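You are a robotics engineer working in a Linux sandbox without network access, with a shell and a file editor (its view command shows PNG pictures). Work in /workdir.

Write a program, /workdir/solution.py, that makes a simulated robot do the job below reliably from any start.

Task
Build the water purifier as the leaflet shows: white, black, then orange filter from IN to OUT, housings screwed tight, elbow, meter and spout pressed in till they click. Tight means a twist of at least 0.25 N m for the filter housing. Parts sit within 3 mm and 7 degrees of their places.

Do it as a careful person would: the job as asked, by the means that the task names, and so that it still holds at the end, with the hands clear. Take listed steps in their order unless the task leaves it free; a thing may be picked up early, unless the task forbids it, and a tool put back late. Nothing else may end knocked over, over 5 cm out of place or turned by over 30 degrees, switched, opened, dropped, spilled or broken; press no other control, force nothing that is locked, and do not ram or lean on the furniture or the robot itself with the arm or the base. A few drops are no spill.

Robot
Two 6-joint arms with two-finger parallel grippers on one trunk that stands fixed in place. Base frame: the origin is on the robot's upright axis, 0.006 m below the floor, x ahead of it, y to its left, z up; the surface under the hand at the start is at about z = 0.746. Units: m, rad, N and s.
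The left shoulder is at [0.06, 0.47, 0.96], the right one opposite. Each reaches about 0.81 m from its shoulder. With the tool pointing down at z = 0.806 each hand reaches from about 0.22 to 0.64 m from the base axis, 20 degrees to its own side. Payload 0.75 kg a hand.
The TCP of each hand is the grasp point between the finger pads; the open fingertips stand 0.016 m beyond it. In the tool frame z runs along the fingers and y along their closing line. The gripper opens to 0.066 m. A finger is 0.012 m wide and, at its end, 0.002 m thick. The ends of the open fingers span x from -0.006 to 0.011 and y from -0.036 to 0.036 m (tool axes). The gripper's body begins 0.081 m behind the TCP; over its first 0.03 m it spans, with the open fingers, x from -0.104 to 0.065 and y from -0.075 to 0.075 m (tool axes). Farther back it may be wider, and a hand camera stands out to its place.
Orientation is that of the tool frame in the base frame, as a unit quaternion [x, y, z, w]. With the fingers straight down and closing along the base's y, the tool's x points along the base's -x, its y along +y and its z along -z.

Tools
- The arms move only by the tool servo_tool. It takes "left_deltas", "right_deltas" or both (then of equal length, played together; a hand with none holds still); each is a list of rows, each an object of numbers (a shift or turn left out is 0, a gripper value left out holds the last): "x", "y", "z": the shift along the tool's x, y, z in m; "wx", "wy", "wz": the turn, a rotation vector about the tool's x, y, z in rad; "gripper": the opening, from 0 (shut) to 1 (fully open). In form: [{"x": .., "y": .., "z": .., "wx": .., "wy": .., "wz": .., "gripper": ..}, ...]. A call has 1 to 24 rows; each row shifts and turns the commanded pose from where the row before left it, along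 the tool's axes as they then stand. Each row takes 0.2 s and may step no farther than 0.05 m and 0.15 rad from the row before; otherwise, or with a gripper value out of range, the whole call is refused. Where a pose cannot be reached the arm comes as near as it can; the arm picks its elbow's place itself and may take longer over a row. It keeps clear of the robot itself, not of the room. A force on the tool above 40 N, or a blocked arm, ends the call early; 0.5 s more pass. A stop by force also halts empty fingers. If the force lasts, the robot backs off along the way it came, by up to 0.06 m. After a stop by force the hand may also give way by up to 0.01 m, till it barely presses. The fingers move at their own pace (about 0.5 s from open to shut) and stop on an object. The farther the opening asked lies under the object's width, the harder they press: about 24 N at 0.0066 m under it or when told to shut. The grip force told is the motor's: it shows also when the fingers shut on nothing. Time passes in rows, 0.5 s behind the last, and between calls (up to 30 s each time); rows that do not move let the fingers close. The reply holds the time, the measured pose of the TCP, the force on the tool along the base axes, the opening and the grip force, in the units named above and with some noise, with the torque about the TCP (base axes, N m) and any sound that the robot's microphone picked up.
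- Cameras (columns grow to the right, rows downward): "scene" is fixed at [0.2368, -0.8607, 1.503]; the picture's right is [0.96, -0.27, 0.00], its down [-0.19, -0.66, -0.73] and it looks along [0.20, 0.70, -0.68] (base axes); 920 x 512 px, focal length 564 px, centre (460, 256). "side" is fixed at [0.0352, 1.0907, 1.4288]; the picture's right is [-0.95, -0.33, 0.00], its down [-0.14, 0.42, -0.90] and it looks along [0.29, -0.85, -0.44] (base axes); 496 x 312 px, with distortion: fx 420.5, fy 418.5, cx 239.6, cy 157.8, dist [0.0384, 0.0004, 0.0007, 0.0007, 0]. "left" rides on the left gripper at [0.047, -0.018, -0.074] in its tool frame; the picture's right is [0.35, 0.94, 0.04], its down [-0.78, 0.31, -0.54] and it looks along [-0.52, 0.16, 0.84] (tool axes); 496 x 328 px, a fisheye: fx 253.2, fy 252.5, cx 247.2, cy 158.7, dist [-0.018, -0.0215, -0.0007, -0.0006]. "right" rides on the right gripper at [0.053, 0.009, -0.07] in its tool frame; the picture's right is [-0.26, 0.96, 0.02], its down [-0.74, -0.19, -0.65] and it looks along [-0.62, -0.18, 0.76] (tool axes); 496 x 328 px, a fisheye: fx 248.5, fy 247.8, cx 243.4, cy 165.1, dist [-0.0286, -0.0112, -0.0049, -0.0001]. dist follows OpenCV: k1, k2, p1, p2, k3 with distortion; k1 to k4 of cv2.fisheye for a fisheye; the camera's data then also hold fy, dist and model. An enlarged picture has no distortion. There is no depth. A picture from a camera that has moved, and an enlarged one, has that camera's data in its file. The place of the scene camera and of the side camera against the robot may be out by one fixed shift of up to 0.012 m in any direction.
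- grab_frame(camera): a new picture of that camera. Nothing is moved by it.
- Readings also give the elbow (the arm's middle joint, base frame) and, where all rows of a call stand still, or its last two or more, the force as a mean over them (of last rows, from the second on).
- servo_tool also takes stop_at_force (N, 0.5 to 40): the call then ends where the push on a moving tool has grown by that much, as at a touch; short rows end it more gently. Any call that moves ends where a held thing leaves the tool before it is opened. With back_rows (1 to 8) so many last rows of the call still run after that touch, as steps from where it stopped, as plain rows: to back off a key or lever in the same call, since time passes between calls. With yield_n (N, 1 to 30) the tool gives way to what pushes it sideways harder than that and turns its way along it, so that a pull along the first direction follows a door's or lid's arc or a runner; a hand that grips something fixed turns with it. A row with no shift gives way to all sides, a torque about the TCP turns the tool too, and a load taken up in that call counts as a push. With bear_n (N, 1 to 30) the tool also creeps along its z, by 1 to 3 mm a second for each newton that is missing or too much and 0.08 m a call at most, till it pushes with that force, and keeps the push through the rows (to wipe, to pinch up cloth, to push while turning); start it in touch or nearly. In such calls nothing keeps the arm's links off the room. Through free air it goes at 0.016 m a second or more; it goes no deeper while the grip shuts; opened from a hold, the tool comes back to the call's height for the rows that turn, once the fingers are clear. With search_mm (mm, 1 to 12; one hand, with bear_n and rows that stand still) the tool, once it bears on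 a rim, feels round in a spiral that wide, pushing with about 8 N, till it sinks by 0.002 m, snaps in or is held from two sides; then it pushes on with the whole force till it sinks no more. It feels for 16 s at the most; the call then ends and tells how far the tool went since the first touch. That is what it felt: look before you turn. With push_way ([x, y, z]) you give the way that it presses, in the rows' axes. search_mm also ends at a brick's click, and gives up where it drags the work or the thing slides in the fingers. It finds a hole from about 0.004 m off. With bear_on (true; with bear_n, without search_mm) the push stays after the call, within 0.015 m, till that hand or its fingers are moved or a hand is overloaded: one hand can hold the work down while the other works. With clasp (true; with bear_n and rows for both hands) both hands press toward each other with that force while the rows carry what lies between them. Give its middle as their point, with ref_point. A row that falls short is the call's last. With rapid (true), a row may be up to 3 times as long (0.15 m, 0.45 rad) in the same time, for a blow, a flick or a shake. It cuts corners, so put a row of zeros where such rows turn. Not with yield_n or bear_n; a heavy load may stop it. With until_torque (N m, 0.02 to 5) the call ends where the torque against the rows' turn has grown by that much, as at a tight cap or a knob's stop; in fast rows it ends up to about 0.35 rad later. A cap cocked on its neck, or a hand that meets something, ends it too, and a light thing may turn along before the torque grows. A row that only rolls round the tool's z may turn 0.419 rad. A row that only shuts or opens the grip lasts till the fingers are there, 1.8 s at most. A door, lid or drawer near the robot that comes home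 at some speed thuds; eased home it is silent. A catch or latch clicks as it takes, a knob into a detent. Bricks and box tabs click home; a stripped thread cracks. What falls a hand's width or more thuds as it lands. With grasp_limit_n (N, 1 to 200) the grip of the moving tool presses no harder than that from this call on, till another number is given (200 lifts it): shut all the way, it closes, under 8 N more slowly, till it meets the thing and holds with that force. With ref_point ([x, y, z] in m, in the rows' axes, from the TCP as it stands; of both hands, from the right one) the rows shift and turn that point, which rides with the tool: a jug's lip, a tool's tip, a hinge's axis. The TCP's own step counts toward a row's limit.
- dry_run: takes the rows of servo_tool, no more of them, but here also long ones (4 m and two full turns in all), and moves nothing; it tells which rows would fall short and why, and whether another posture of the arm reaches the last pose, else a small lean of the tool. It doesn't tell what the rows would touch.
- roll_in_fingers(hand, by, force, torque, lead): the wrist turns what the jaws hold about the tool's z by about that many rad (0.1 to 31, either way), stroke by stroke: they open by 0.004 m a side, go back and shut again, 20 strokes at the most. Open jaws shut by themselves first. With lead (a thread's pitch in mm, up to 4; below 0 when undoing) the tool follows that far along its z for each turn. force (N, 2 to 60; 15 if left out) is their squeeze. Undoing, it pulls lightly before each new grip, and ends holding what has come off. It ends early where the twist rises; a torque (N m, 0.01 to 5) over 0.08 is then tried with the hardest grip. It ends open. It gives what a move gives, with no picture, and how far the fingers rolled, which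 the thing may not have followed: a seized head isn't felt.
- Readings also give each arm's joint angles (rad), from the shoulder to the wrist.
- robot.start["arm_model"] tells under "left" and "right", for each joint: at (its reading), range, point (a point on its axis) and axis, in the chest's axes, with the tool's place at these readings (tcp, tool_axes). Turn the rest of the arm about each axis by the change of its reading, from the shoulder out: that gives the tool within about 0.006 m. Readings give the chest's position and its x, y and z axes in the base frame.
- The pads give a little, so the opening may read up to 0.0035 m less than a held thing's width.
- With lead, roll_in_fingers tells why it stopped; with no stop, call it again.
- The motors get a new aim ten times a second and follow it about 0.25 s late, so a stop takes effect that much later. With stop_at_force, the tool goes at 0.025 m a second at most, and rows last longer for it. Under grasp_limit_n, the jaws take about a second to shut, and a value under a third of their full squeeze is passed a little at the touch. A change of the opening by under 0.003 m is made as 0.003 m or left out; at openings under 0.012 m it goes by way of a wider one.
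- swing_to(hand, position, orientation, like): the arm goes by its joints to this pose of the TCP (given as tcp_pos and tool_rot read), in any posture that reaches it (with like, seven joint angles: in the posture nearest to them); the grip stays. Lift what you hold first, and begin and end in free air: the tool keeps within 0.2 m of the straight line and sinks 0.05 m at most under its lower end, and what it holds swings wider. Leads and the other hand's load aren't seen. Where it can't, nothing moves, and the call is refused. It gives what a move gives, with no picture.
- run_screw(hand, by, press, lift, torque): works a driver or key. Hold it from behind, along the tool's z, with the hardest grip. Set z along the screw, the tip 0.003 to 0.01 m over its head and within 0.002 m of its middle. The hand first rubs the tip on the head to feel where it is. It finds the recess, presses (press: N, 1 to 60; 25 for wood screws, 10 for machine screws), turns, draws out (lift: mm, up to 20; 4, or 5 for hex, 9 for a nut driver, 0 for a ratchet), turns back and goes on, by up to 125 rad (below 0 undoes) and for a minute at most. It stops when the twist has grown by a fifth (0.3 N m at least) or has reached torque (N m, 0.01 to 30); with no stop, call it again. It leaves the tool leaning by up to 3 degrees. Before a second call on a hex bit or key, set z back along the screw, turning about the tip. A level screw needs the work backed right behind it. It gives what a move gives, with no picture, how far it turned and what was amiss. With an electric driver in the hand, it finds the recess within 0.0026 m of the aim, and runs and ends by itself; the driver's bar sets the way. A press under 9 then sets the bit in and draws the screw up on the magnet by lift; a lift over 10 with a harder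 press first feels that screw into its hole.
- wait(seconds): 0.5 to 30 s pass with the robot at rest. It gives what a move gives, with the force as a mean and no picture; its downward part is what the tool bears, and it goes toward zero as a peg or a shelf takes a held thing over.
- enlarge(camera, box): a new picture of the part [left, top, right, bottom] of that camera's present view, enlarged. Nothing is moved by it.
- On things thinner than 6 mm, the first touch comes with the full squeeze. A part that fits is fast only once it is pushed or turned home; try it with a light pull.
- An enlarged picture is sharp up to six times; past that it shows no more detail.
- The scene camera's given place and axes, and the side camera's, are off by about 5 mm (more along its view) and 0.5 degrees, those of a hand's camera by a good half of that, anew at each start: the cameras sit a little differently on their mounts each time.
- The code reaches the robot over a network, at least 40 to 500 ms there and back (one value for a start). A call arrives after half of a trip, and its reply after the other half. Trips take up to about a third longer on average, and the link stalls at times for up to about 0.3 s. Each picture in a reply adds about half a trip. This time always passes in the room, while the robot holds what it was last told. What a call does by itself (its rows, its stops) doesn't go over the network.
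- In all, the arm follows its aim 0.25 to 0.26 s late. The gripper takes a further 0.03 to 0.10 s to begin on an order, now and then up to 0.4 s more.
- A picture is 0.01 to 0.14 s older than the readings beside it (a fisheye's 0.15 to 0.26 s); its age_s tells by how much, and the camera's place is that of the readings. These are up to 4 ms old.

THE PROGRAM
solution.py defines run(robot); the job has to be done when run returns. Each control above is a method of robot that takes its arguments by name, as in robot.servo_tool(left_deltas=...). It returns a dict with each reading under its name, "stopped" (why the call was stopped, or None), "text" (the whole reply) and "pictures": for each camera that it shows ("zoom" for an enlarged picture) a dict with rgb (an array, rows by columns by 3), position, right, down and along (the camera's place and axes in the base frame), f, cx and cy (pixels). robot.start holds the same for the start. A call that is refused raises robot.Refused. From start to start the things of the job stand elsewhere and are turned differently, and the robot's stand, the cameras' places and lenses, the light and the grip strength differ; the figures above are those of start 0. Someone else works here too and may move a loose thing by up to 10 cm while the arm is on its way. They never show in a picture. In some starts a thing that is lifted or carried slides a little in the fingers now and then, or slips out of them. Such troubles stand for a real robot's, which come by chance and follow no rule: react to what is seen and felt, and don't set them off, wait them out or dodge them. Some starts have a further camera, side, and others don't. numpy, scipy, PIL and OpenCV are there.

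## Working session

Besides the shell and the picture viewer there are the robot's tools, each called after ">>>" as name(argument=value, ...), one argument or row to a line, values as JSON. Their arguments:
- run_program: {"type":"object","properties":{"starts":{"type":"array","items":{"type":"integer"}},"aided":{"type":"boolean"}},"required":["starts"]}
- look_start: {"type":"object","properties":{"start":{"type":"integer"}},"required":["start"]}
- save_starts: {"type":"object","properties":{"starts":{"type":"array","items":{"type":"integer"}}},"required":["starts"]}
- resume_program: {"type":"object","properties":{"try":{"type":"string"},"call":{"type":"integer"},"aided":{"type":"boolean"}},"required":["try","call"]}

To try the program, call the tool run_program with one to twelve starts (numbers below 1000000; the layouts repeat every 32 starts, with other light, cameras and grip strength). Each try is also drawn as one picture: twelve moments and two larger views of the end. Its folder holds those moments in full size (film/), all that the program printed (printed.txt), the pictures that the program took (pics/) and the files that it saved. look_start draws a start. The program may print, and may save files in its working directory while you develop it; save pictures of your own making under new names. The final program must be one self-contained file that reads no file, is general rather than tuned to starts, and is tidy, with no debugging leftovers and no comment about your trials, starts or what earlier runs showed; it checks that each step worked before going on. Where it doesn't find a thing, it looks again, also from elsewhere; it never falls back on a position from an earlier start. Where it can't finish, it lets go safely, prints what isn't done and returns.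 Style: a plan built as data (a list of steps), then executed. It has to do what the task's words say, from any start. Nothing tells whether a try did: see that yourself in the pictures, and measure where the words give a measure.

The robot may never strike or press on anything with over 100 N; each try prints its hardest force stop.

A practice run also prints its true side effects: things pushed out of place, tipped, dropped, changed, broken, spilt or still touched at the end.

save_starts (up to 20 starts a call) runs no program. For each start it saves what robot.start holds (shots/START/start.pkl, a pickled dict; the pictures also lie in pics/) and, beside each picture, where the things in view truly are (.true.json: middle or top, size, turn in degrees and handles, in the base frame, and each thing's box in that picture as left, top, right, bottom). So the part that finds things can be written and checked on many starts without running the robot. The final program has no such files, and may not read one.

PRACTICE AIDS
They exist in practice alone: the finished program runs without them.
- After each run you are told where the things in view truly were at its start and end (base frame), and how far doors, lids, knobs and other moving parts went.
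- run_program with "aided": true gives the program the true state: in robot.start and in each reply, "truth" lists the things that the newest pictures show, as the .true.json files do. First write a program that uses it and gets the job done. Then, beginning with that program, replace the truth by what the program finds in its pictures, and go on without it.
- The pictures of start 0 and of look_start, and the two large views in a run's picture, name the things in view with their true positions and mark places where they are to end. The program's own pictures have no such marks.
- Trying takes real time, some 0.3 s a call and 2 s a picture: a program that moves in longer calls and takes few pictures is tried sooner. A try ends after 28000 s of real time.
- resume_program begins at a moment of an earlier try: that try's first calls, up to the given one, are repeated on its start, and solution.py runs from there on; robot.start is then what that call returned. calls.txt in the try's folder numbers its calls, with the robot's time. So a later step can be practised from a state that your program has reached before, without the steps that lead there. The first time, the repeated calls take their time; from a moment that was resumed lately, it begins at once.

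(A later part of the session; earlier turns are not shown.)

View /workdir/runs/001_start0/pics/001_zoom.png

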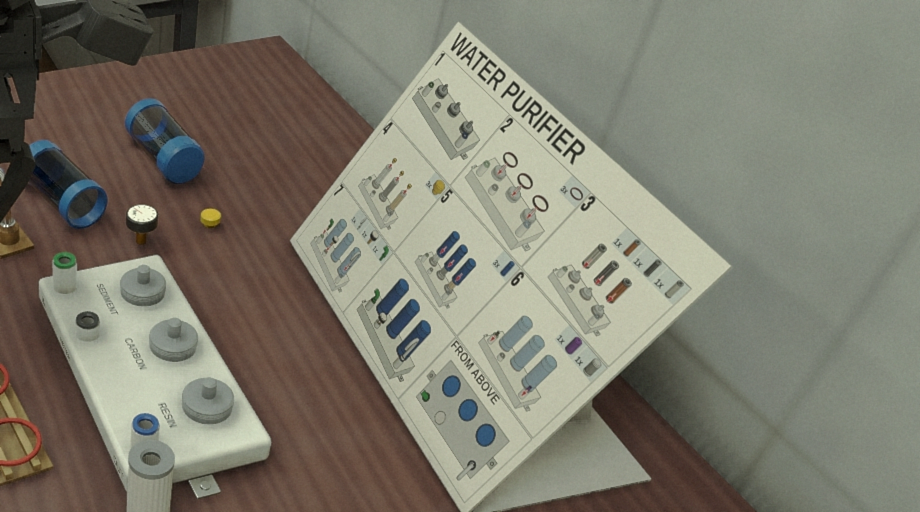

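View /workdir/runs/001_start0/pics/002_zoom.png

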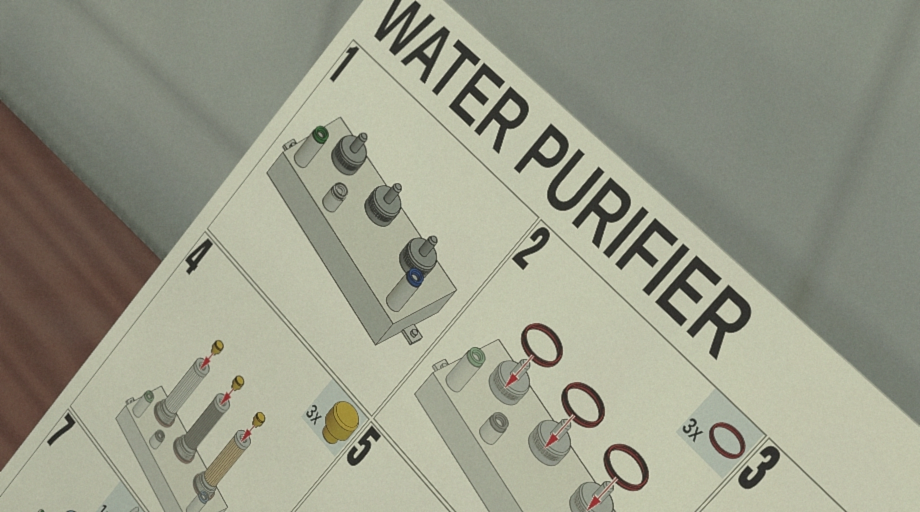

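View /workdir/runs/001_start0/pics/003_zoom.png

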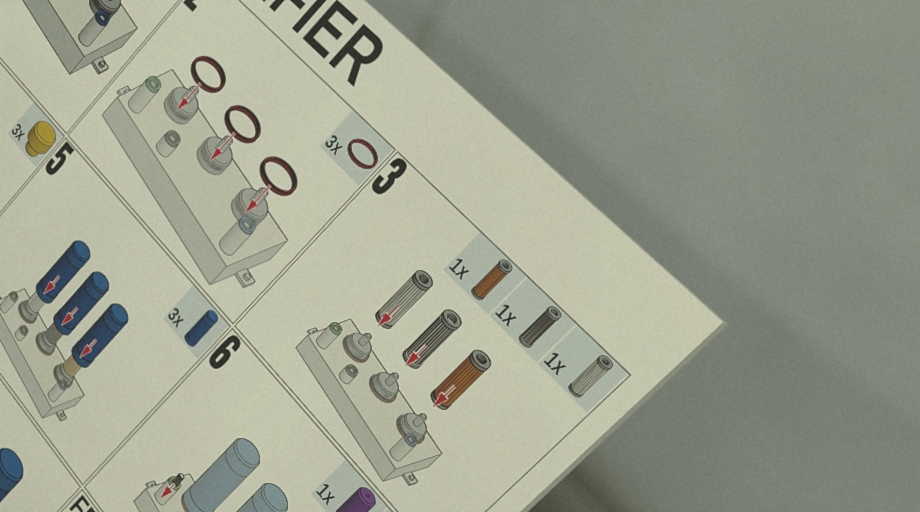

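View /workdir/runs/001_start0/pics/004_zoom.png

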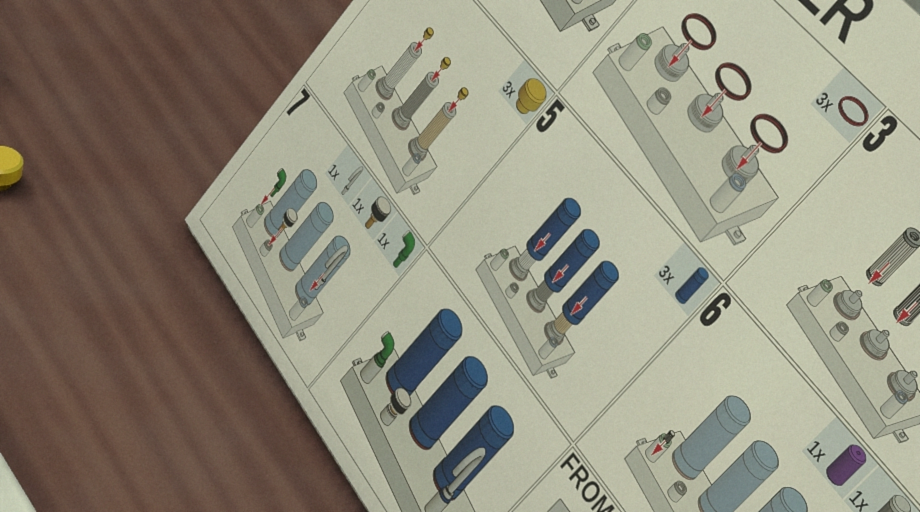

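View /workdir/runs/001_start0/pics/005_zoom.png

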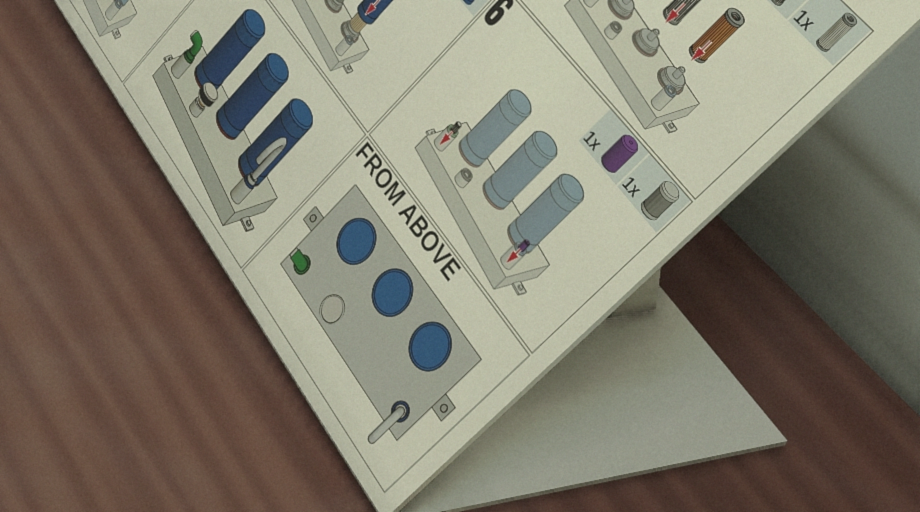

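View /workdir/runs/001_start0/pics/006_zoom.png

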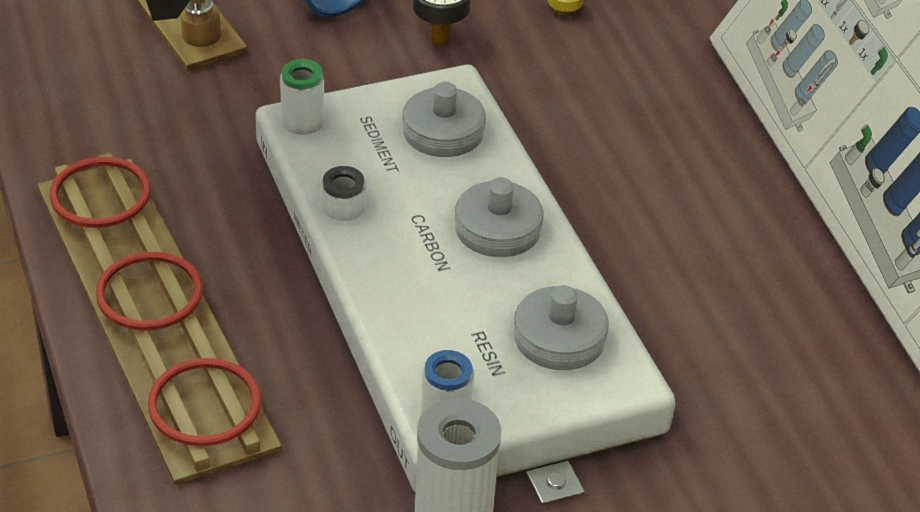

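View /workdir/runs/001_start0/pics/007_zoom.png

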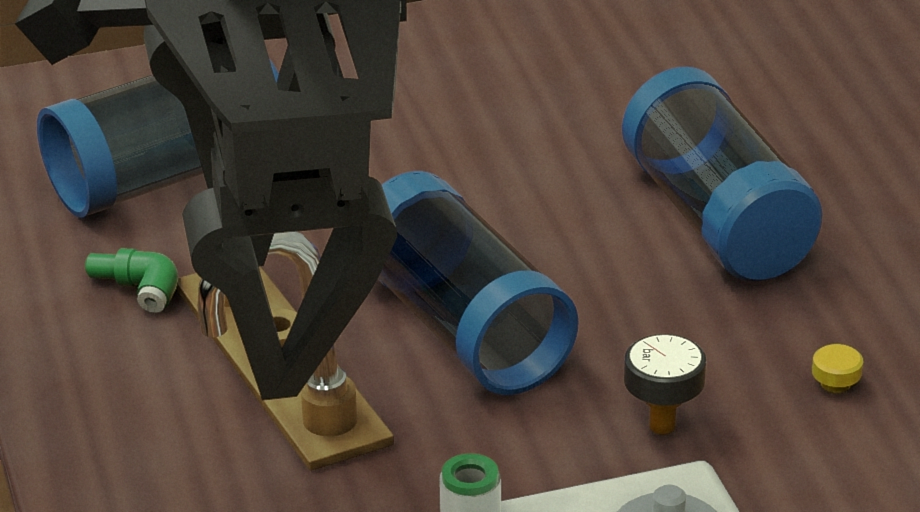

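View /workdir/runs/001_start0/pics/008_zoom.png

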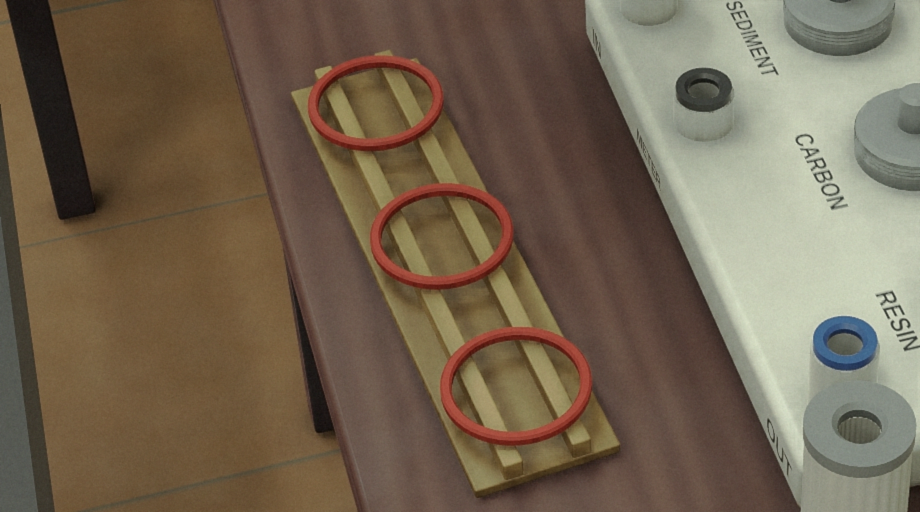

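View /workdir/runs/001_start0/pics/009_zoom.png

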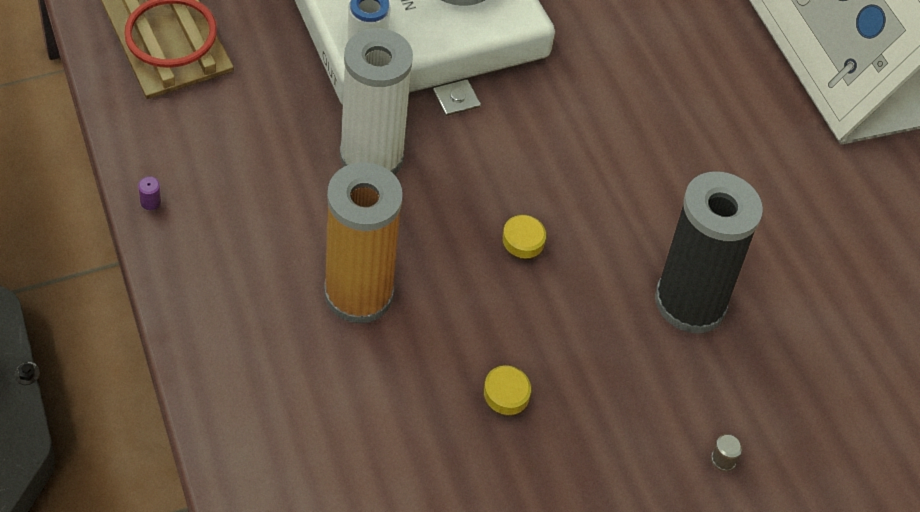

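View /workdir/runs/001_start0/pics/012_zoom.png

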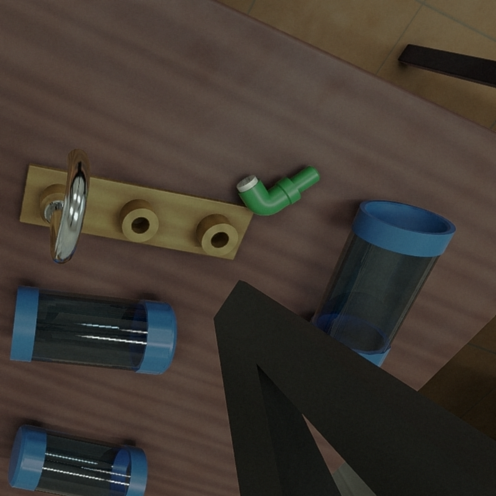

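View /workdir/runs/001_start0/film.png

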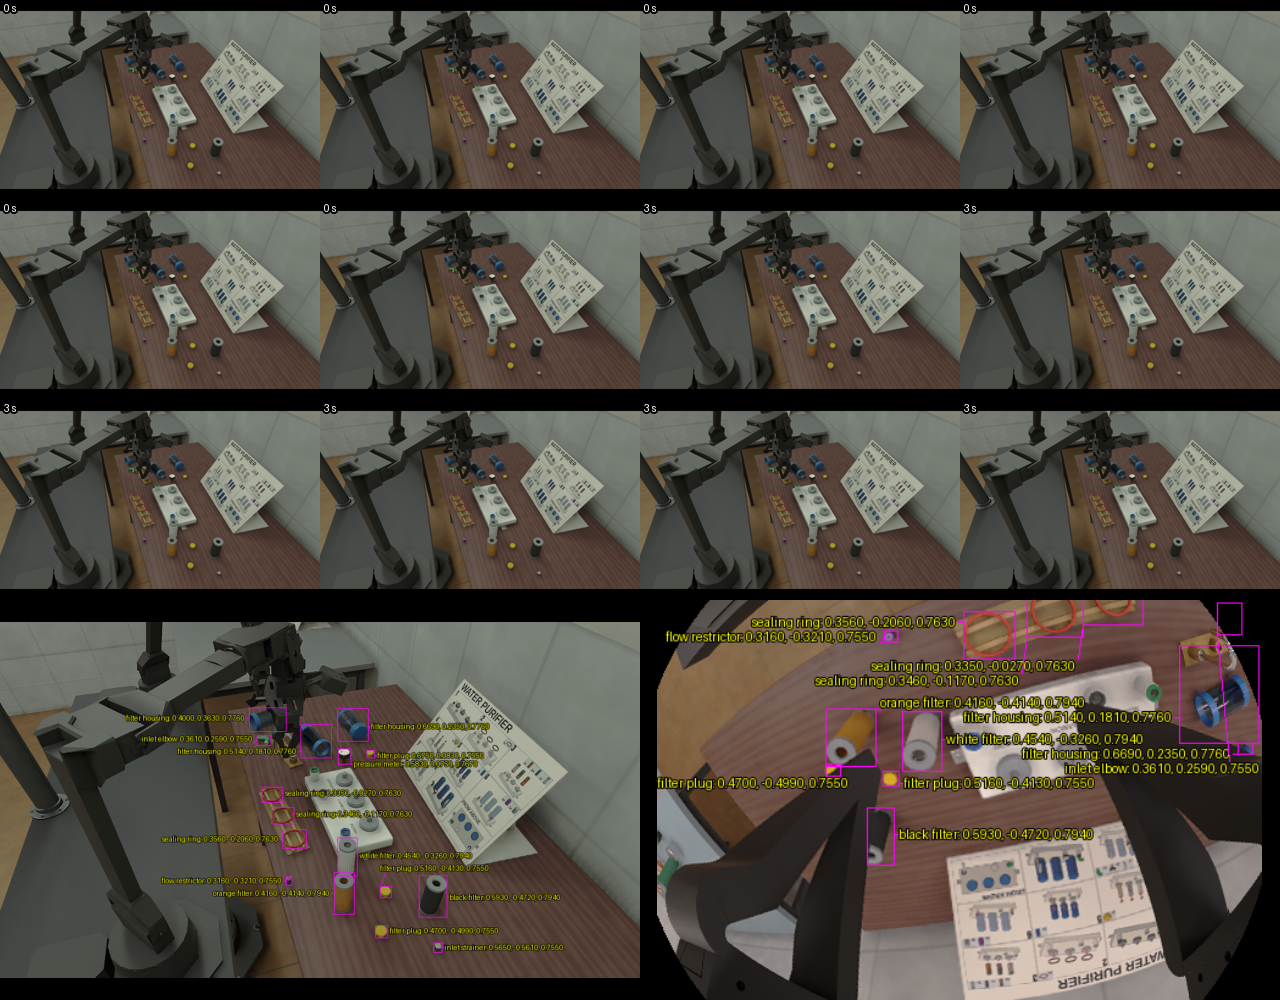

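```bash
cd /workdir; mkdir -p tools v; cat > tools/mont.py <<'EOF'
import sys
from PIL import Image
def mont(paths, out, cols, scale=1.0):
    ims=[Image.open(p).convert('RGB') for p in paths]
    w=int(max(i.width for i in ims)*scale); h=int(max(i.height for i in ims)*scale)
    rows=(len(ims)+cols-1)//cols
    M=Image.new('RGB',(w*cols,h*rows))
    for k,i in enumerate(ims):
        M.paste(i.resize((int(i.width*scale),int(i.height*scale)),Image.LANCZOS),((k%cols)*w,(k//cols)*h))
    M.save(out)
if __name__=='__main__':
    mont(sys.argv[4:],sys.argv[1],int(sys.argv[2]),float(sys.argv[3]))
EOF
python3 tools/mont.py v/a.png 2 1 shots/{1,2,3,4,5,6}/pics/000_scene.png
python3 tools/mont.py v/b.png 2 1 shots/{7,8,9,10,11,12}/pics/000_scene.png
python3 - <<'EOF'
import json,pickle,glob
for s in range(16):
    d=pickle.load(open(f'shots/{s}/start.pkl','rb'))
    print('---',s,list(d['pictures']), d['left_tcp_pos'], d['right_tcp_pos'], d['pictures']['scene']['position'], d['pictures']['scene']['f'],d['pictures']['scene']['rgb'].shape)
    T={}
    for f in glob.glob(f'shots/{s}/pics/*.true.json'):
        for t in json.load(open(f))['things']:
            T[(t['name'],tuple(t['centre']))]=t
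    for k in sorted(T): 
        t=T[k]; print('  ',t['name'],t['centre'],t['size'],t['yaw'],t['tilt'],t['foot_top_z'], {a:b for a,b in t.items() if a not in('name','centre','size','yaw','tilt','foot_top_z','box')})
EOF
```

```text
--- 0 ['scene', 'right', 'left', 'side'] [0.3432, 0.0796, 1.0293] [0.348, -0.231, 1.074] [ 0.2368 -0.8607  1.503 ] 563.8 (512, 920, 3)
   black filter [0.593, -0.472, 0.794] [0.039, 0.039, 0.095] -7.0 0 [0.746, 0.841] {}
   filter housing [0.4, 0.363, 0.776] [0.059, 0.059, 0.123] -162.0 90 [0.746, 0.805] {}
   filter housing [0.514, 0.181, 0.776] [0.059, 0.059, 0.123] -75.0 90 [0.746, 0.805] {}
   filter housing [0.669, 0.235, 0.776] [0.059, 0.059, 0.123] 96.0 90 [0.746, 0.805] {}
   filter plug [0.47, -0.499, 0.755] [0.024, 0.024, 0.017] 16.0 0 [0.746, 0.763] {}
   filter plug [0.516, -0.413, 0.755] [0.024, 0.024, 0.017] -53.0 0 [0.746, 0.763] {}
   filter plug [0.675, 0.083, 0.755] [0.024, 0.024, 0.017] 20.0 0 [0.746, 0.763] {}
   flow restrictor [0.316, -0.321, 0.755] [0.012, 0.012, 0.018] 160.0 0 [0.746, 0.764] {}
   inlet elbow [0.361, 0.259, 0.755] [0.034, 0.019, 0.053] 60.0 84 [0.74, 0.77] {}
   inlet strainer [0.565, -0.561, 0.755] [0.012, 0.012, 0.018] -157.0 0 [0.746, 0.764] {}
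   orange filter [0.416, -0.414, 0.794] [0.039, 0.039, 0.095] 152.0 0 [0.746, 0.841] {}
   pressure meter [0.583, 0.075, 0.767] [0.038, 0.038, 0.042] -111.0 0 [0.746, 0.788] {}
   sealing ring [0.335, -0.027, 0.763] [0.059, 0.059, 0.005] 99.0 0 [0.76, 0.765] {}
   sealing ring [0.346, -0.117, 0.763] [0.059, 0.059, 0.005] 97.0 0 [0.76, 0.765] {}
   sealing ring [0.356, -0.206, 0.763] [0.059, 0.059, 0.005] -64.0 0 [0.76, 0.765] {}
   white filter [0.454, -0.326, 0.794] [0.039, 0.039, 0.095] 52.0 0 [0.746, 0.841] {}
--- 1 ['scene', 'right', 'left', 'side'] [0.3606, 0.2104, 1.0097] [0.381, -0.1687, 0.9861] [ 0.4627 -0.6395  1.7129] 466.6 (512, 920, 3)
   black filter [0.618, -0.331, 0.796] [0.039, 0.039, 0.095] -26.0 0 [0.748, 0.843] {}
   filter housing [0.462, 0.501, 0.778] [0.059, 0.059, 0.123] 150.0 90 [0.749, 0.808] {}
   filter housing [0.524, 0.385, 0.778] [0.059, 0.059, 0.123] 4.0 90 [0.749, 0.808] {}
   filter housing [0.66, 0.026, 0.778] [0.059, 0.059, 0.123] 82.0 90 [0.749, 0.808] {}
   filter plug [0.575, -0.255, 0.757] [0.024, 0.024, 0.017] -30.0 0 [0.748, 0.765] {}
   filter plug [0.685, 0.114, 0.757] [0.024, 0.024, 0.017] -90.0 0 [0.748, 0.765] {}
   filter plug [0.726, -0.428, 0.757] [0.024, 0.024, 0.017] 13.0 0 [0.748, 0.765] {}
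   flow restrictor [0.501, -0.336, 0.757] [0.012, 0.012, 0.018] 88.0 0 [0.748, 0.766] {}
   inlet elbow [0.347, 0.302, 0.758] [0.034, 0.019, 0.053] 121.0 94 [0.746, 0.77] {}
   inlet strainer [0.457, -0.357, 0.757] [0.012, 0.012, 0.018] 38.0 0 [0.748, 0.766] {}
   orange filter [0.502, -0.285, 0.796] [0.039, 0.039, 0.095] 15.0 0 [0.748, 0.843] {}
   pressure meter [0.687, 0.398, 0.769] [0.038, 0.038, 0.042] -3.0 0 [0.748, 0.79] {}
   sealing ring [0.374, -0.178, 0.765] [0.059, 0.059, 0.005] -112.0 0 [0.762, 0.767] {}
   sealing ring [0.379, -0.088, 0.765] [0.059, 0.059, 0.005] -98.0 0 [0.762, 0.767] {}
   sealing ring [0.384, 0.002, 0.765] [0.059, 0.059, 0.005] -91.0 0 [0.762, 0.767] {}
   white filter [0.662, -0.125, 0.796] [0.039, 0.039, 0.095] -47.0 0 [0.748, 0.843] {}
--- 2 ['scene', 'right', 'left', 'side'] [0.2772, 0.0803, 1.0722] [0.3121, -0.165, 1.041] [ 0.4745 -0.8154  1.3955] 543.8 (512, 920, 3)
   black filter [0.335, -0.256, 0.779] [0.039, 0.039, 0.095] -70.0 0 [0.731, 0.826] {}
   filter housing [0.351, 0.443, 0.761] [0.059, 0.059, 0.123] 29.0 90 [0.732, 0.791] {}
   filter housing [0.537, 0.184, 0.761] [0.059, 0.059, 0.123] -175.0 90 [0.732, 0.791] {}
   filter housing [0.607, 0.417, 0.761] [0.059, 0.059, 0.123] -150.0 90 [0.732, 0.791] {}
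   filter plug [0.278, -0.112, 0.74] [0.024, 0.024, 0.017] 29.0 0 [0.731, 0.748] {}
   filter plug [0.413, -0.1, 0.74] [0.024, 0.024, 0.017] -34.0 0 [0.731, 0.748] {}
   filter plug [0.429, -0.449, 0.74] [0.024, 0.024, 0.017] 171.0 0 [0.731, 0.748] {}
   flow restrictor [0.519, -0.244, 0.74] [0.012, 0.012, 0.018] -68.0 0 [0.731, 0.749] {}
   inlet elbow [0.527, 0.275, 0.741] [0.034, 0.019, 0.053] -14.0 94 [0.729, 0.753] {}
   inlet strainer [0.454, -0.256, 0.74] [0.012, 0.012, 0.018] 132.0 0 [0.731, 0.749] {}
   orange filter [0.489, -0.35, 0.779] [0.039, 0.039, 0.095] 86.0 0 [0.731, 0.826] {}
   pressure meter [0.303, 0.191, 0.752] [0.038, 0.038, 0.042] 84.0 0 [0.731, 0.773] {}
   sealing ring [0.348, 0.025, 0.748] [0.059, 0.059, 0.005] 92.0 0 [0.745, 0.75] {}
   sealing ring [0.352, -0.07, 0.748] [0.059, 0.059, 0.005] -88.0 0 [0.745, 0.75] {}
   sealing ring [0.353, -0.155, 0.748] [0.059, 0.059, 0.005] 92.0 0 [0.745, 0.75] {}
   white filter [0.767, -0.32, 0.779] [0.039, 0.039, 0.095] 42.0 0 [0.731, 0.826] {}
--- 3 ['scene', 'right', 'left', 'side'] [0.3299, 0.1242, 1.0074] [0.26, -0.1247, 1.0931] [ 0.0772 -1.0097  1.6893] 703.4 (512, 920, 3)
   black filter [0.644, -0.181, 0.796] [0.039, 0.039, 0.095] 19.0 0 [0.748, 0.843] {}
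   filter housing [0.374, 0.369, 0.778] [0.059, 0.059, 0.123] 157.0 90 [0.748, 0.807] {}
   filter housing [0.452, 0.257, 0.778] [0.059, 0.059, 0.123] 12.0 90 [0.748, 0.807] {}
   filter housing [0.6, 0.188, 0.778] [0.059, 0.059, 0.123] 62.0 90 [0.748, 0.807] {}
   filter plug [0.467, -0.328, 0.757] [0.024, 0.024, 0.017] -79.0 0 [0.748, 0.765] {}
   filter plug [0.496, -0.297, 0.757] [0.024, 0.024, 0.017] 31.0 0 [0.748, 0.765] {}
   filter plug [0.668, -0.335, 0.757] [0.024, 0.024, 0.017] 20.0 0 [0.748, 0.765] {}
   flow restrictor [0.604, -0.267, 0.757] [0.012, 0.012, 0.018] -158.0 0 [0.748, 0.766] {}
   inlet elbow [0.492, 0.127, 0.758] [0.034, 0.019, 0.053] 112.0 94 [0.746, 0.769] {}
   inlet strainer [0.585, -0.109, 0.757] [0.012, 0.012, 0.018] -106.0 0 [0.748, 0.766] {}
   orange filter [0.576, -0.345, 0.796] [0.039, 0.039, 0.095] -93.0 0 [0.748, 0.843] {}
   pressure meter [0.505, 0.364, 0.769] [0.038, 0.038, 0.042] 4.0 0 [0.748, 0.79] {}
   sealing ring [0.323, -0.09, 0.765] [0.059, 0.059, 0.005] -86.0 0 [0.762, 0.767] {}
   sealing ring [0.324, -0.177, 0.765] [0.059, 0.059, 0.005] 71.0 0 [0.762, 0.767] {}
   sealing ring [0.327, -0.265, 0.765] [0.059, 0.059, 0.005] 92.0 0 [0.762, 0.767] {}
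   white filter [0.424, -0.435, 0.796] [0.039, 0.039, 0.095] -17.0 0 [0.748, 0.843] {}
--- 4 ['scene', 'right', 'left', 'side'] [0.3703, 0.1936, 1.0167] [0.2737, -0.0903, 1.0784] [ 0.2133 -0.8506  1.6061] 519.8 (512, 920, 3)
   black filter [0.42, -0.418, 0.784] [0.039, 0.039, 0.095] -172.0 0 [0.737, 0.832] {}
   filter housing [0.363, 0.386, 0.766] [0.059, 0.059, 0.123] -84.0 90 [0.737, 0.796] {}
   filter housing [0.43, 0.106, 0.766] [0.059, 0.059, 0.123] 130.0 90 [0.737, 0.796] {}
   filter housing [0.568, 0.115, 0.766] [0.059, 0.059, 0.123] 127.0 90 [0.737, 0.796] {}
   filter plug [0.245, -0.23, 0.745] [0.024, 0.024, 0.017] 74.0 0 [0.737, 0.754] {}
   filter plug [0.347, -0.323, 0.745] [0.024, 0.024, 0.017] -168.0 0 [0.737, 0.754] {}
   filter plug [0.498, -0.489, 0.745] [0.024, 0.024, 0.017] 161.0 0 [0.737, 0.754] {}
   flow restrictor [0.324, -0.511, 0.746] [0.012, 0.012, 0.018] 4.0 0 [0.737, 0.755] {}
   inlet elbow [0.322, 0.251, 0.747] [0.034, 0.019, 0.053] 156.0 98 [0.733, 0.761] {}
   inlet strainer [0.249, 0.06, 0.746] [0.012, 0.012, 0.018] -166.0 0 [0.737, 0.755] {}
   orange filter [0.537, -0.334, 0.784] [0.039, 0.039, 0.095] -136.0 0 [0.737, 0.832] {}
   pressure meter [0.258, 0.293, 0.758] [0.038, 0.038, 0.042] 50.0 0 [0.737, 0.779] {}
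   sealing ring [0.3, -0.055, 0.753] [0.059, 0.059, 0.005] 102.0 0 [0.751, 0.756] {}
   sealing ring [0.314, -0.149, 0.753] [0.059, 0.059, 0.005] -103.0 0 [0.751, 0.756] {}
   sealing ring [0.329, -0.234, 0.753] [0.059, 0.059, 0.005] 95.0 0 [0.751, 0.756] {}
   white filter [0.503, -0.623, 0.784] [0.039, 0.039, 0.095] -110.0 0 [0.737, 0.832] {}
--- 5 ['scene', 'right', 'left', 'side'] [0.3045, 0.1804, 1.0809] [0.261, -0.1235, 1.0891] [ 0.1907 -1.09    1.6829] 703.4 (512, 920, 3)
   black filter [0.327, -0.412, 0.791] [0.039, 0.039, 0.095] -60.0 0 [0.744, 0.839] {}
   filter housing [0.404, 0.373, 0.773] [0.059, 0.059, 0.123] 14.0 90 [0.744, 0.803] {}
   filter housing [0.595, 0.045, 0.773] [0.059, 0.059, 0.123] -57.0 90 [0.744, 0.803] {}
   filter housing [0.711, 0.251, 0.773] [0.059, 0.059, 0.123] -70.0 90 [0.744, 0.803] {}
   filter plug [0.59, -0.313, 0.752] [0.024, 0.024, 0.017] 13.0 0 [0.744, 0.761] {}
   filter plug [0.612, -0.104, 0.752] [0.024, 0.024, 0.017] -151.0 0 [0.744, 0.761] {}
   filter plug [0.617, -0.452, 0.752] [0.024, 0.024, 0.017] -28.0 0 [0.744, 0.761] {}
   flow restrictor [0.527, 0.133, 0.753] [0.012, 0.012, 0.018] 151.0 0 [0.744, 0.762] {}
   inlet elbow [0.329, 0.101, 0.753] [0.034, 0.019, 0.053] -76.0 94 [0.742, 0.765] {}
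   inlet strainer [0.597, -0.173, 0.753] [0.012, 0.012, 0.018] -79.0 0 [0.744, 0.762] {}
   orange filter [0.509, -0.328, 0.791] [0.039, 0.039, 0.095] -87.0 0 [0.744, 0.839] {}
   pressure meter [0.542, 0.215, 0.765] [0.038, 0.038, 0.042] -55.0 0 [0.744, 0.786] {}
   sealing ring [0.288, 0.019, 0.76] [0.059, 0.059, 0.005] -77.0 0 [0.758, 0.763] {}
   sealing ring [0.31, -0.068, 0.76] [0.059, 0.059, 0.005] -79.0 0 [0.758, 0.763] {}
   sealing ring [0.332, -0.155, 0.76] [0.059, 0.059, 0.005] 104.0 0 [0.758, 0.763] {}
   white filter [0.36, -0.308, 0.791] [0.039, 0.039, 0.095] -105.0 0 [0.744, 0.839] {}
--- 6 ['scene', 'right', 'left', 'side'] [0.3412, 0.2418, 1.1009] [0.3316, -0.1164, 1.0014] [ 0.2794 -0.9154  1.4671] 605.4 (512, 920, 3)
   black filter [0.453, -0.445, 0.785] [0.039, 0.039, 0.095] -121.0 0 [0.738, 0.833] {}
   filter housing [0.482, 0.408, 0.767] [0.059, 0.059, 0.123] 66.0 90 [0.738, 0.797] {}
   filter housing [0.529, 0.211, 0.767] [0.059, 0.059, 0.123] 101.0 90 [0.738, 0.797] {}
   filter housing [0.659, 0.136, 0.767] [0.059, 0.059, 0.123] -65.0 90 [0.738, 0.797] {}
   filter plug [0.405, -0.273, 0.746] [0.024, 0.024, 0.017] -68.0 0 [0.738, 0.755] {}
   filter plug [0.428, -0.35, 0.746] [0.024, 0.024, 0.017] -54.0 0 [0.738, 0.755] {}
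   filter plug [0.526, -0.415, 0.746] [0.024, 0.024, 0.017] -168.0 0 [0.738, 0.755] {}
   flow restrictor [0.704, -0.559, 0.747] [0.012, 0.012, 0.018] -149.0 0 [0.738, 0.756] {}
   inlet elbow [0.485, 0.114, 0.747] [0.034, 0.019, 0.053] 137.0 94 [0.735, 0.759] {}
   inlet strainer [0.366, 0.348, 0.747] [0.012, 0.012, 0.018] 93.0 0 [0.738, 0.756] {}
   orange filter [0.713, -0.117, 0.785] [0.039, 0.039, 0.095] -107.0 0 [0.738, 0.833] {}
   pressure meter [0.718, 0.329, 0.759] [0.038, 0.038, 0.042] 27.0 0 [0.738, 0.78] {}
   sealing ring [0.381, -0.022, 0.754] [0.059, 0.059, 0.005] 105.0 0 [0.752, 0.757] {}
   sealing ring [0.406, -0.114, 0.754] [0.059, 0.059, 0.005] -76.0 0 [0.752, 0.757] {}
   sealing ring [0.43, -0.201, 0.754] [0.059, 0.059, 0.005] 105.0 0 [0.752, 0.757] {}
   white filter [0.618, -0.27, 0.785] [0.039, 0.039, 0.095] 71.0 0 [0.738, 0.833] {}
--- 7 ['scene', 'right', 'left', 'side'] [0.3221, 0.1441, 1.0625] [0.2588, -0.1276, 1.0793] [ 0.8177 -0.6966  1.5636] 517.4 (512, 920, 3)
   black filter [0.44, -0.246, 0.791] [0.039, 0.039, 0.095] -58.0 0 [0.743, 0.838] {}
   filter housing [0.438, 0.32, 0.773] [0.059, 0.059, 0.123] 59.0 90 [0.744, 0.803] {}
   filter housing [0.534, 0.157, 0.773] [0.059, 0.059, 0.123] -5.0 90 [0.744, 0.803] {}
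   filter housing [0.553, 0.25, 0.773] [0.059, 0.059, 0.123] -20.0 90 [0.744, 0.803] {}
   filter plug [0.313, -0.328, 0.752] [0.024, 0.024, 0.017] 52.0 0 [0.743, 0.76] {}
   filter plug [0.462, -0.321, 0.752] [0.024, 0.024, 0.017] -112.0 0 [0.743, 0.76] {}
   filter plug [0.536, -0.264, 0.752] [0.024, 0.024, 0.017] -168.0 0 [0.743, 0.76] {}
   flow restrictor [0.372, 0.428, 0.752] [0.012, 0.012, 0.018] 30.0 0 [0.743, 0.761] {}
   inlet elbow [0.351, 0.109, 0.753] [0.034, 0.019, 0.053] -3.0 94 [0.741, 0.765] {}
   inlet strainer [0.287, -0.266, 0.752] [0.012, 0.012, 0.018] 10.0 0 [0.743, 0.761] {}
   orange filter [0.601, -0.117, 0.791] [0.039, 0.039, 0.095] -127.0 0 [0.743, 0.838] {}
   pressure meter [0.304, 0.371, 0.764] [0.038, 0.038, 0.042] 23.0 0 [0.743, 0.785] {}
   sealing ring [0.326, -0.187, 0.76] [0.059, 0.059, 0.005] 89.0 0 [0.757, 0.762] {}
   sealing ring [0.327, -0.096, 0.76] [0.059, 0.059, 0.005] -92.0 0 [0.757, 0.762] {}
   sealing ring [0.329, -0.007, 0.76] [0.059, 0.059, 0.005] -72.0 0 [0.757, 0.762] {}
   white filter [0.516, -0.571, 0.791] [0.039, 0.039, 0.095] 61.0 0 [0.743, 0.838] {}
--- 8 ['scene', 'right', 'left', 'side'] [0.3453, 0.0704, 0.9801] [0.4212, -0.3637, 1.0747] [0.7906 0.38   1.6737] 499.4 (512, 920, 3)
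   black filter [0.32, -0.452, 0.791] [0.039, 0.039, 0.095] -173.0 0 [0.743, 0.838] {}
   filter housing [0.457, 0.209, 0.773] [0.059, 0.059, 0.123] 6.0 90 [0.743, 0.802] {}
   filter housing [0.581, 0.054, 0.773] [0.059, 0.059, 0.123] 91.0 90 [0.743, 0.802] {}
   filter housing [0.624, 0.201, 0.773] [0.059, 0.059, 0.123] 39.0 90 [0.743, 0.802] {}
   filter plug [0.344, 0.048, 0.752] [0.024, 0.024, 0.017] -35.0 0 [0.743, 0.76] {}
   filter plug [0.554, -0.185, 0.752] [0.024, 0.024, 0.017] -3.0 0 [0.743, 0.76] {}
   filter plug [0.556, -0.239, 0.752] [0.024, 0.024, 0.017] 9.0 0 [0.743, 0.76] {}
   flow restrictor [0.548, -0.309, 0.752] [0.012, 0.012, 0.018] -139.0 0 [0.743, 0.761] {}
   inlet elbow [0.317, 0.272, 0.753] [0.034, 0.019, 0.053] 176.0 93 [0.742, 0.764] {}
   inlet strainer [0.621, -0.553, 0.752] [0.012, 0.012, 0.018] -70.0 0 [0.743, 0.761] {}
   orange filter [0.597, -0.056, 0.791] [0.039, 0.039, 0.095] 62.0 0 [0.743, 0.838] {}
   pressure meter [0.608, 0.315, 0.764] [0.038, 0.038, 0.042] 110.0 0 [0.743, 0.785] {}
   sealing ring [0.312, -0.27, 0.76] [0.059, 0.059, 0.005] 90.0 0 [0.757, 0.762] {}
   sealing ring [0.321, -0.178, 0.76] [0.059, 0.059, 0.005] -95.0 0 [0.757, 0.762] {}
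   sealing ring [0.328, -0.089, 0.76] [0.059, 0.059, 0.005] -91.0 0 [0.757, 0.762] {}
   white filter [0.386, -0.556, 0.791] [0.039, 0.039, 0.095] -137.0 0 [0.743, 0.838] {}
--- 9 ['scene', 'right', 'left', 'side'] [0.373, 0.2361, 1.0206] [0.3471, -0.056, 0.9697] [ 0.0446 -0.334   1.5728] 700.0 (512, 920, 3)
   black filter [0.542, -0.132, 0.781] [0.039, 0.039, 0.095] -157.0 0 [0.734, 0.829] {}
   filter housing [0.661, -0.054, 0.764] [0.059, 0.059, 0.123] 88.0 90 [0.734, 0.793] {}
   filter housing [0.706, 0.193, 0.764] [0.059, 0.059, 0.123] 79.0 90 [0.734, 0.793] {}
   filter housing [0.789, 0.455, 0.764] [0.059, 0.059, 0.123] -52.0 90 [0.734, 0.793] {}
   filter plug [0.346, -0.078, 0.742] [0.024, 0.024, 0.017] -20.0 0 [0.734, 0.751] {}
   filter plug [0.584, -0.225, 0.742] [0.024, 0.024, 0.017] 8.0 0 [0.734, 0.751] {}
   filter plug [0.69, -0.205, 0.742] [0.024, 0.024, 0.017] -8.0 0 [0.734, 0.751] {}
   flow restrictor [0.662, 0.406, 0.743] [0.012, 0.012, 0.018] -31.0 0 [0.734, 0.752] {}
   inlet elbow [0.622, 0.517, 0.744] [0.034, 0.019, 0.053] 149.0 94 [0.732, 0.755] {}
   inlet strainer [0.557, -0.249, 0.743] [0.012, 0.012, 0.018] -40.0 0 [0.734, 0.752] {}
   orange filter [0.437, -0.242, 0.781] [0.039, 0.039, 0.095] 125.0 0 [0.734, 0.829] {}
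   pressure meter [0.552, 0.348, 0.755] [0.038, 0.038, 0.042] 151.0 0 [0.734, 0.776] {}
   sealing ring [0.39, 0.195, 0.75] [0.059, 0.059, 0.005] 98.0 0 [0.748, 0.753] {}
   sealing ring [0.403, 0.106, 0.75] [0.059, 0.059, 0.005] 98.0 0 [0.748, 0.753] {}
   sealing ring [0.416, 0.017, 0.75] [0.059, 0.059, 0.005] 95.0 0 [0.748, 0.753] {}
   white filter [0.423, -0.157, 0.781] [0.039, 0.039, 0.095] -172.0 0 [0.734, 0.829] {}
--- 10 ['scene', 'right', 'left', 'side'] [0.2784, 0.077, 1.0562] [0.3051, -0.1775, 1.0895] [ 0.8469 -0.47    1.7311] 531.1 (512, 920, 3)
   black filter [0.627, -0.539, 0.791] [0.039, 0.039, 0.095] 4.0 0 [0.743, 0.838] {}
   filter housing [0.463, 0.325, 0.773] [0.059, 0.059, 0.123] -77.0 90 [0.744, 0.803] {}
   filter housing [0.514, 0.161, 0.773] [0.059, 0.059, 0.123] -12.0 90 [0.744, 0.803] {}
   filter housing [0.709, 0.277, 0.773] [0.059, 0.059, 0.123] 7.0 90 [0.744, 0.803] {}
   filter plug [0.361, 0.0, 0.752] [0.024, 0.024, 0.017] 173.0 0 [0.743, 0.76] {}
   filter plug [0.643, -0.078, 0.752] [0.024, 0.024, 0.017] 74.0 0 [0.743, 0.76] {}
   filter plug [0.667, -0.152, 0.752] [0.024, 0.024, 0.017] -140.0 0 [0.743, 0.76] {}
   flow restrictor [0.621, -0.334, 0.752] [0.012, 0.012, 0.018] 102.0 0 [0.743, 0.761] {}
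   inlet elbow [0.611, 0.374, 0.753] [0.034, 0.019, 0.053] -126.0 94 [0.741, 0.765] {}
   inlet strainer [0.401, -0.446, 0.752] [0.012, 0.012, 0.018] 94.0 0 [0.743, 0.761] {}
   orange filter [0.511, -0.414, 0.791] [0.039, 0.039, 0.095] -31.0 0 [0.743, 0.838] {}
   pressure meter [0.305, 0.293, 0.764] [0.038, 0.038, 0.042] -56.0 0 [0.743, 0.785] {}
   sealing ring [0.347, -0.067, 0.76] [0.059, 0.059, 0.005] 91.0 0 [0.757, 0.762] {}
   sealing ring [0.35, -0.158, 0.76] [0.059, 0.059, 0.005] 95.0 0 [0.757, 0.762] {}
   sealing ring [0.351, -0.247, 0.76] [0.059, 0.059, 0.005] -91.0 0 [0.757, 0.762] {}
   white filter [0.674, -0.396, 0.791] [0.039, 0.039, 0.095] -35.0 0 [0.743, 0.838] {}
--- 11 ['scene', 'right', 'left', 'side'] [0.2867, 0.0281, 1.0401] [0.4363, -0.3501, 1.0608] [ 0.0673 -0.8507  1.4098] 609.6 (512, 920, 3)
   black filter [0.588, -0.332, 0.794] [0.039, 0.039, 0.095] -48.0 0 [0.747, 0.842] {}
   filter housing [0.328, 0.325, 0.777] [0.059, 0.059, 0.123] 87.0 90 [0.747, 0.806] {}
   filter housing [0.473, 0.064, 0.777] [0.059, 0.059, 0.123] 44.0 90 [0.747, 0.806] {}
   filter housing [0.644, 0.063, 0.777] [0.059, 0.059, 0.123] -30.0 90 [0.747, 0.806] {}
   filter plug [0.324, -0.389, 0.755] [0.024, 0.024, 0.017] 140.0 0 [0.747, 0.764] {}
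   filter plug [0.467, -0.467, 0.755] [0.024, 0.024, 0.017] -87.0 0 [0.747, 0.764] {}
   filter plug [0.606, -0.211, 0.755] [0.024, 0.024, 0.017] 159.0 0 [0.747, 0.764] {}
   flow restrictor [0.353, -0.348, 0.756] [0.012, 0.012, 0.018] 71.0 0 [0.747, 0.765] {}
   inlet elbow [0.434, 0.184, 0.757] [0.034, 0.019, 0.053] 118.0 94 [0.745, 0.768] {}
   inlet strainer [0.395, -0.531, 0.756] [0.012, 0.012, 0.018] -25.0 0 [0.747, 0.765] {}
   orange filter [0.271, -0.505, 0.794] [0.039, 0.039, 0.095] -152.0 0 [0.747, 0.842] {}
   pressure meter [0.652, 0.266, 0.768] [0.038, 0.038, 0.042] -106.0 0 [0.747, 0.789] {}
   sealing ring [0.282, -0.32, 0.763] [0.059, 0.059, 0.005] 93.0 0 [0.761, 0.766] {}
   sealing ring [0.284, -0.23, 0.763] [0.059, 0.059, 0.005] -72.0 0 [0.761, 0.766] {}
   sealing ring [0.286, -0.14, 0.763] [0.059, 0.059, 0.005] 84.0 0 [0.761, 0.766] {}
   white filter [0.569, -0.164, 0.794] [0.039, 0.039, 0.095] -24.0 0 [0.747, 0.842] {}
--- 12 ['scene', 'right', 'left', 'side'] [0.3477, 0.0531, 0.9858] [0.3514, -0.2251, 1.0514] [0.0652 0.7049 2.0128] 672.9 (512, 920, 3)
   black filter [0.34, -0.365, 0.797] [0.039, 0.039, 0.095] -5.0 0 [0.749, 0.844] {}
   filter housing [0.299, 0.267, 0.779] [0.059, 0.059, 0.123] -94.0 90 [0.749, 0.808] {}
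   filter housing [0.529, 0.378, 0.779] [0.059, 0.059, 0.123] 43.0 90 [0.749, 0.808] {}
   filter housing [0.612, 0.084, 0.779] [0.059, 0.059, 0.123] 97.0 90 [0.749, 0.808] {}
   filter plug [0.418, 0.289, 0.758] [0.024, 0.024, 0.017] -72.0 0 [0.749, 0.766] {}
   filter plug [0.533, -0.515, 0.758] [0.024, 0.024, 0.017] 177.0 0 [0.749, 0.766] {}
   filter plug [0.616, -0.177, 0.758] [0.024, 0.024, 0.017] 133.0 0 [0.749, 0.766] {}
   flow restrictor [0.267, -0.318, 0.758] [0.012, 0.012, 0.018] -134.0 0 [0.749, 0.767] {}
   inlet elbow [0.359, 0.341, 0.759] [0.034, 0.019, 0.053] -134.0 94 [0.747, 0.771] {}
   inlet strainer [0.494, -0.456, 0.758] [0.012, 0.012, 0.018] 137.0 0 [0.749, 0.767] {}
   orange filter [0.615, -0.33, 0.797] [0.039, 0.039, 0.095] -100.0 0 [0.749, 0.844] {}
   pressure meter [0.327, 0.081, 0.77] [0.038, 0.038, 0.042] 107.0 0 [0.749, 0.791] {}
   sealing ring [0.306, -0.192, 0.766] [0.059, 0.059, 0.005] 98.0 0 [0.763, 0.768] {}
   sealing ring [0.324, -0.101, 0.766] [0.059, 0.059, 0.005] -99.0 0 [0.763, 0.768] {}
   sealing ring [0.338, -0.015, 0.766] [0.059, 0.059, 0.005] -101.0 0 [0.763, 0.768] {}
   white filter [0.36, -0.443, 0.797] [0.039, 0.039, 0.095] -95.0 0 [0.749, 0.844] {}
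--- 13 ['scene', 'right', 'left', 'side'] [0.3691, 0.1947, 1.0026] [0.374, -0.1836, 1.0003] [ 0.2012 -0.8375  1.4251] 548.8 (512, 920, 3)
   black filter [0.532, -0.429, 0.788] [0.039, 0.039, 0.095] -44.0 0 [0.741, 0.836] {}
   filter housing [0.452, 0.364, 0.77] [0.059, 0.059, 0.123] 69.0 90 [0.741, 0.8] {}
   filter housing [0.576, 0.207, 0.77] [0.059, 0.059, 0.123] -99.0 90 [0.741, 0.8] {}
   filter housing [0.581, -0.013, 0.77] [0.059, 0.059, 0.123] -94.0 90 [0.741, 0.8] {}
   filter plug [0.309, -0.32, 0.749] [0.024, 0.024, 0.017] -80.0 0 [0.741, 0.758] {}
   filter plug [0.469, 0.237, 0.749] [0.024, 0.024, 0.017] 69.0 0 [0.741, 0.758] {}
   filter plug [0.496, -0.501, 0.749] [0.024, 0.024, 0.017] 72.0 0 [0.741, 0.758] {}
   flow restrictor [0.391, -0.212, 0.75] [0.012, 0.012, 0.018] 172.0 0 [0.741, 0.759] {}
   inlet elbow [0.448, 0.148, 0.75] [0.034, 0.019, 0.053] -88.0 94 [0.738, 0.762] {}
   inlet strainer [0.38, -0.33, 0.75] [0.012, 0.012, 0.018] 66.0 0 [0.741, 0.759] {}
   orange filter [0.564, -0.125, 0.788] [0.039, 0.039, 0.095] 36.0 0 [0.741, 0.836] {}
   pressure meter [0.615, 0.323, 0.762] [0.038, 0.038, 0.042] -8.0 0 [0.741, 0.783] {}
   sealing ring [0.331, -0.155, 0.757] [0.059, 0.059, 0.005] 68.0 0 [0.755, 0.76] {}
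   sealing ring [0.334, -0.059, 0.757] [0.059, 0.059, 0.005] 88.0 0 [0.755, 0.76] {}
   sealing ring [0.338, 0.031, 0.757] [0.059, 0.059, 0.005] -91.0 0 [0.755, 0.76] {}
   white filter [0.579, -0.346, 0.788] [0.039, 0.039, 0.095] 134.0 0 [0.741, 0.836] {}
--- 14 ['scene', 'right', 'left', 'side'] [0.3337, 0.1138, 0.9782] [0.2656, -0.1136, 1.086] [ 0.0324 -0.7654  1.4028] 646.8 (512, 920, 3)
   black filter [0.428, -0.336, 0.788] [0.039, 0.039, 0.095] 105.0 0 [0.74, 0.835] {}
   filter housing [0.46, 0.432, 0.77] [0.059, 0.059, 0.123] 179.0 90 [0.741, 0.8] {}
   filter housing [0.558, 0.094, 0.77] [0.059, 0.059, 0.123] -6.0 90 [0.741, 0.8] {}
   filter housing [0.587, 0.282, 0.77] [0.059, 0.059, 0.123] -122.0 90 [0.741, 0.8] {}
   filter plug [0.42, -0.466, 0.749] [0.024, 0.024, 0.017] 90.0 0 [0.74, 0.757] {}
   filter plug [0.597, 0.156, 0.749] [0.024, 0.024, 0.017] 140.0 0 [0.74, 0.757] {}
   filter plug [0.732, -0.366, 0.749] [0.024, 0.024, 0.017] 34.0 0 [0.74, 0.757] {}
   flow restrictor [0.479, -0.396, 0.749] [0.012, 0.012, 0.018] 101.0 0 [0.74, 0.758] {}
   inlet elbow [0.502, 0.285, 0.75] [0.034, 0.019, 0.053] -27.0 94 [0.738, 0.762] {}
   inlet strainer [0.569, -0.313, 0.749] [0.012, 0.012, 0.018] -82.0 0 [0.74, 0.758] {}
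   orange filter [0.568, -0.446, 0.788] [0.039, 0.039, 0.095] -40.0 0 [0.74, 0.835] {}
   pressure meter [0.47, 0.164, 0.761] [0.038, 0.038, 0.042] 134.0 0 [0.74, 0.782] {}
   sealing ring [0.371, 0.017, 0.757] [0.059, 0.059, 0.005] 91.0 0 [0.754, 0.759] {}
   sealing ring [0.372, -0.073, 0.757] [0.059, 0.059, 0.005] 91.0 0 [0.754, 0.759] {}
   sealing ring [0.373, -0.163, 0.757] [0.059, 0.059, 0.005] 91.0 0 [0.754, 0.759] {}
   white filter [0.521, -0.288, 0.788] [0.039, 0.039, 0.095] 20.0 0 [0.74, 0.835] {}
--- 15 ['scene', 'right', 'left', 'side'] [0.3999, 0.2302, 1.022] [0.3466, -0.0586, 0.9705] [ 0.5931 -0.662   1.5977] 465.1 (512, 920, 3)
   black filter [0.411, -0.436, 0.782] [0.039, 0.039, 0.095] 148.0 0 [0.734, 0.829] {}
   filter housing [0.431, 0.496, 0.764] [0.059, 0.059, 0.123] -166.0 90 [0.734, 0.793] {}
   filter housing [0.498, 0.245, 0.764] [0.059, 0.059, 0.123] -74.0 90 [0.734, 0.793] {}
   filter housing [0.704, 0.432, 0.764] [0.059, 0.059, 0.123] 5.0 90 [0.734, 0.793] {}
   filter plug [0.264, -0.249, 0.743] [0.024, 0.024, 0.017] -16.0 0 [0.734, 0.751] {}
   filter plug [0.294, -0.178, 0.743] [0.024, 0.024, 0.017] -138.0 0 [0.734, 0.751] {}
   filter plug [0.562, -0.014, 0.743] [0.024, 0.024, 0.017] 115.0 0 [0.734, 0.751] {}
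   flow restrictor [0.595, 0.371, 0.743] [0.012, 0.012, 0.018] 38.0 0 [0.734, 0.752] {}
   inlet elbow [0.347, 0.374, 0.744] [0.034, 0.019, 0.053] -161.0 94 [0.732, 0.756] {}
   inlet strainer [0.307, -0.287, 0.743] [0.012, 0.012, 0.018] 21.0 0 [0.734, 0.752] {}
   orange filter [0.409, -0.208, 0.782] [0.039, 0.039, 0.095] 20.0 0 [0.734, 0.829] {}
   pressure meter [0.693, 0.282, 0.755] [0.038, 0.038, 0.042] -85.0 0 [0.734, 0.776] {}
   sealing ring [0.264, -0.095, 0.751] [0.059, 0.059, 0.005] 77.0 0 [0.748, 0.753] {}
   sealing ring [0.282, -0.002, 0.751] [0.059, 0.059, 0.005] -106.0 0 [0.748, 0.753] {}
   sealing ring [0.299, 0.082, 0.751] [0.059, 0.059, 0.005] -100.0 0 [0.748, 0.753] {}
   white filter [0.614, -0.364, 0.782] [0.039, 0.039, 0.095] 16.0 0 [0.734, 0.829] {}
```

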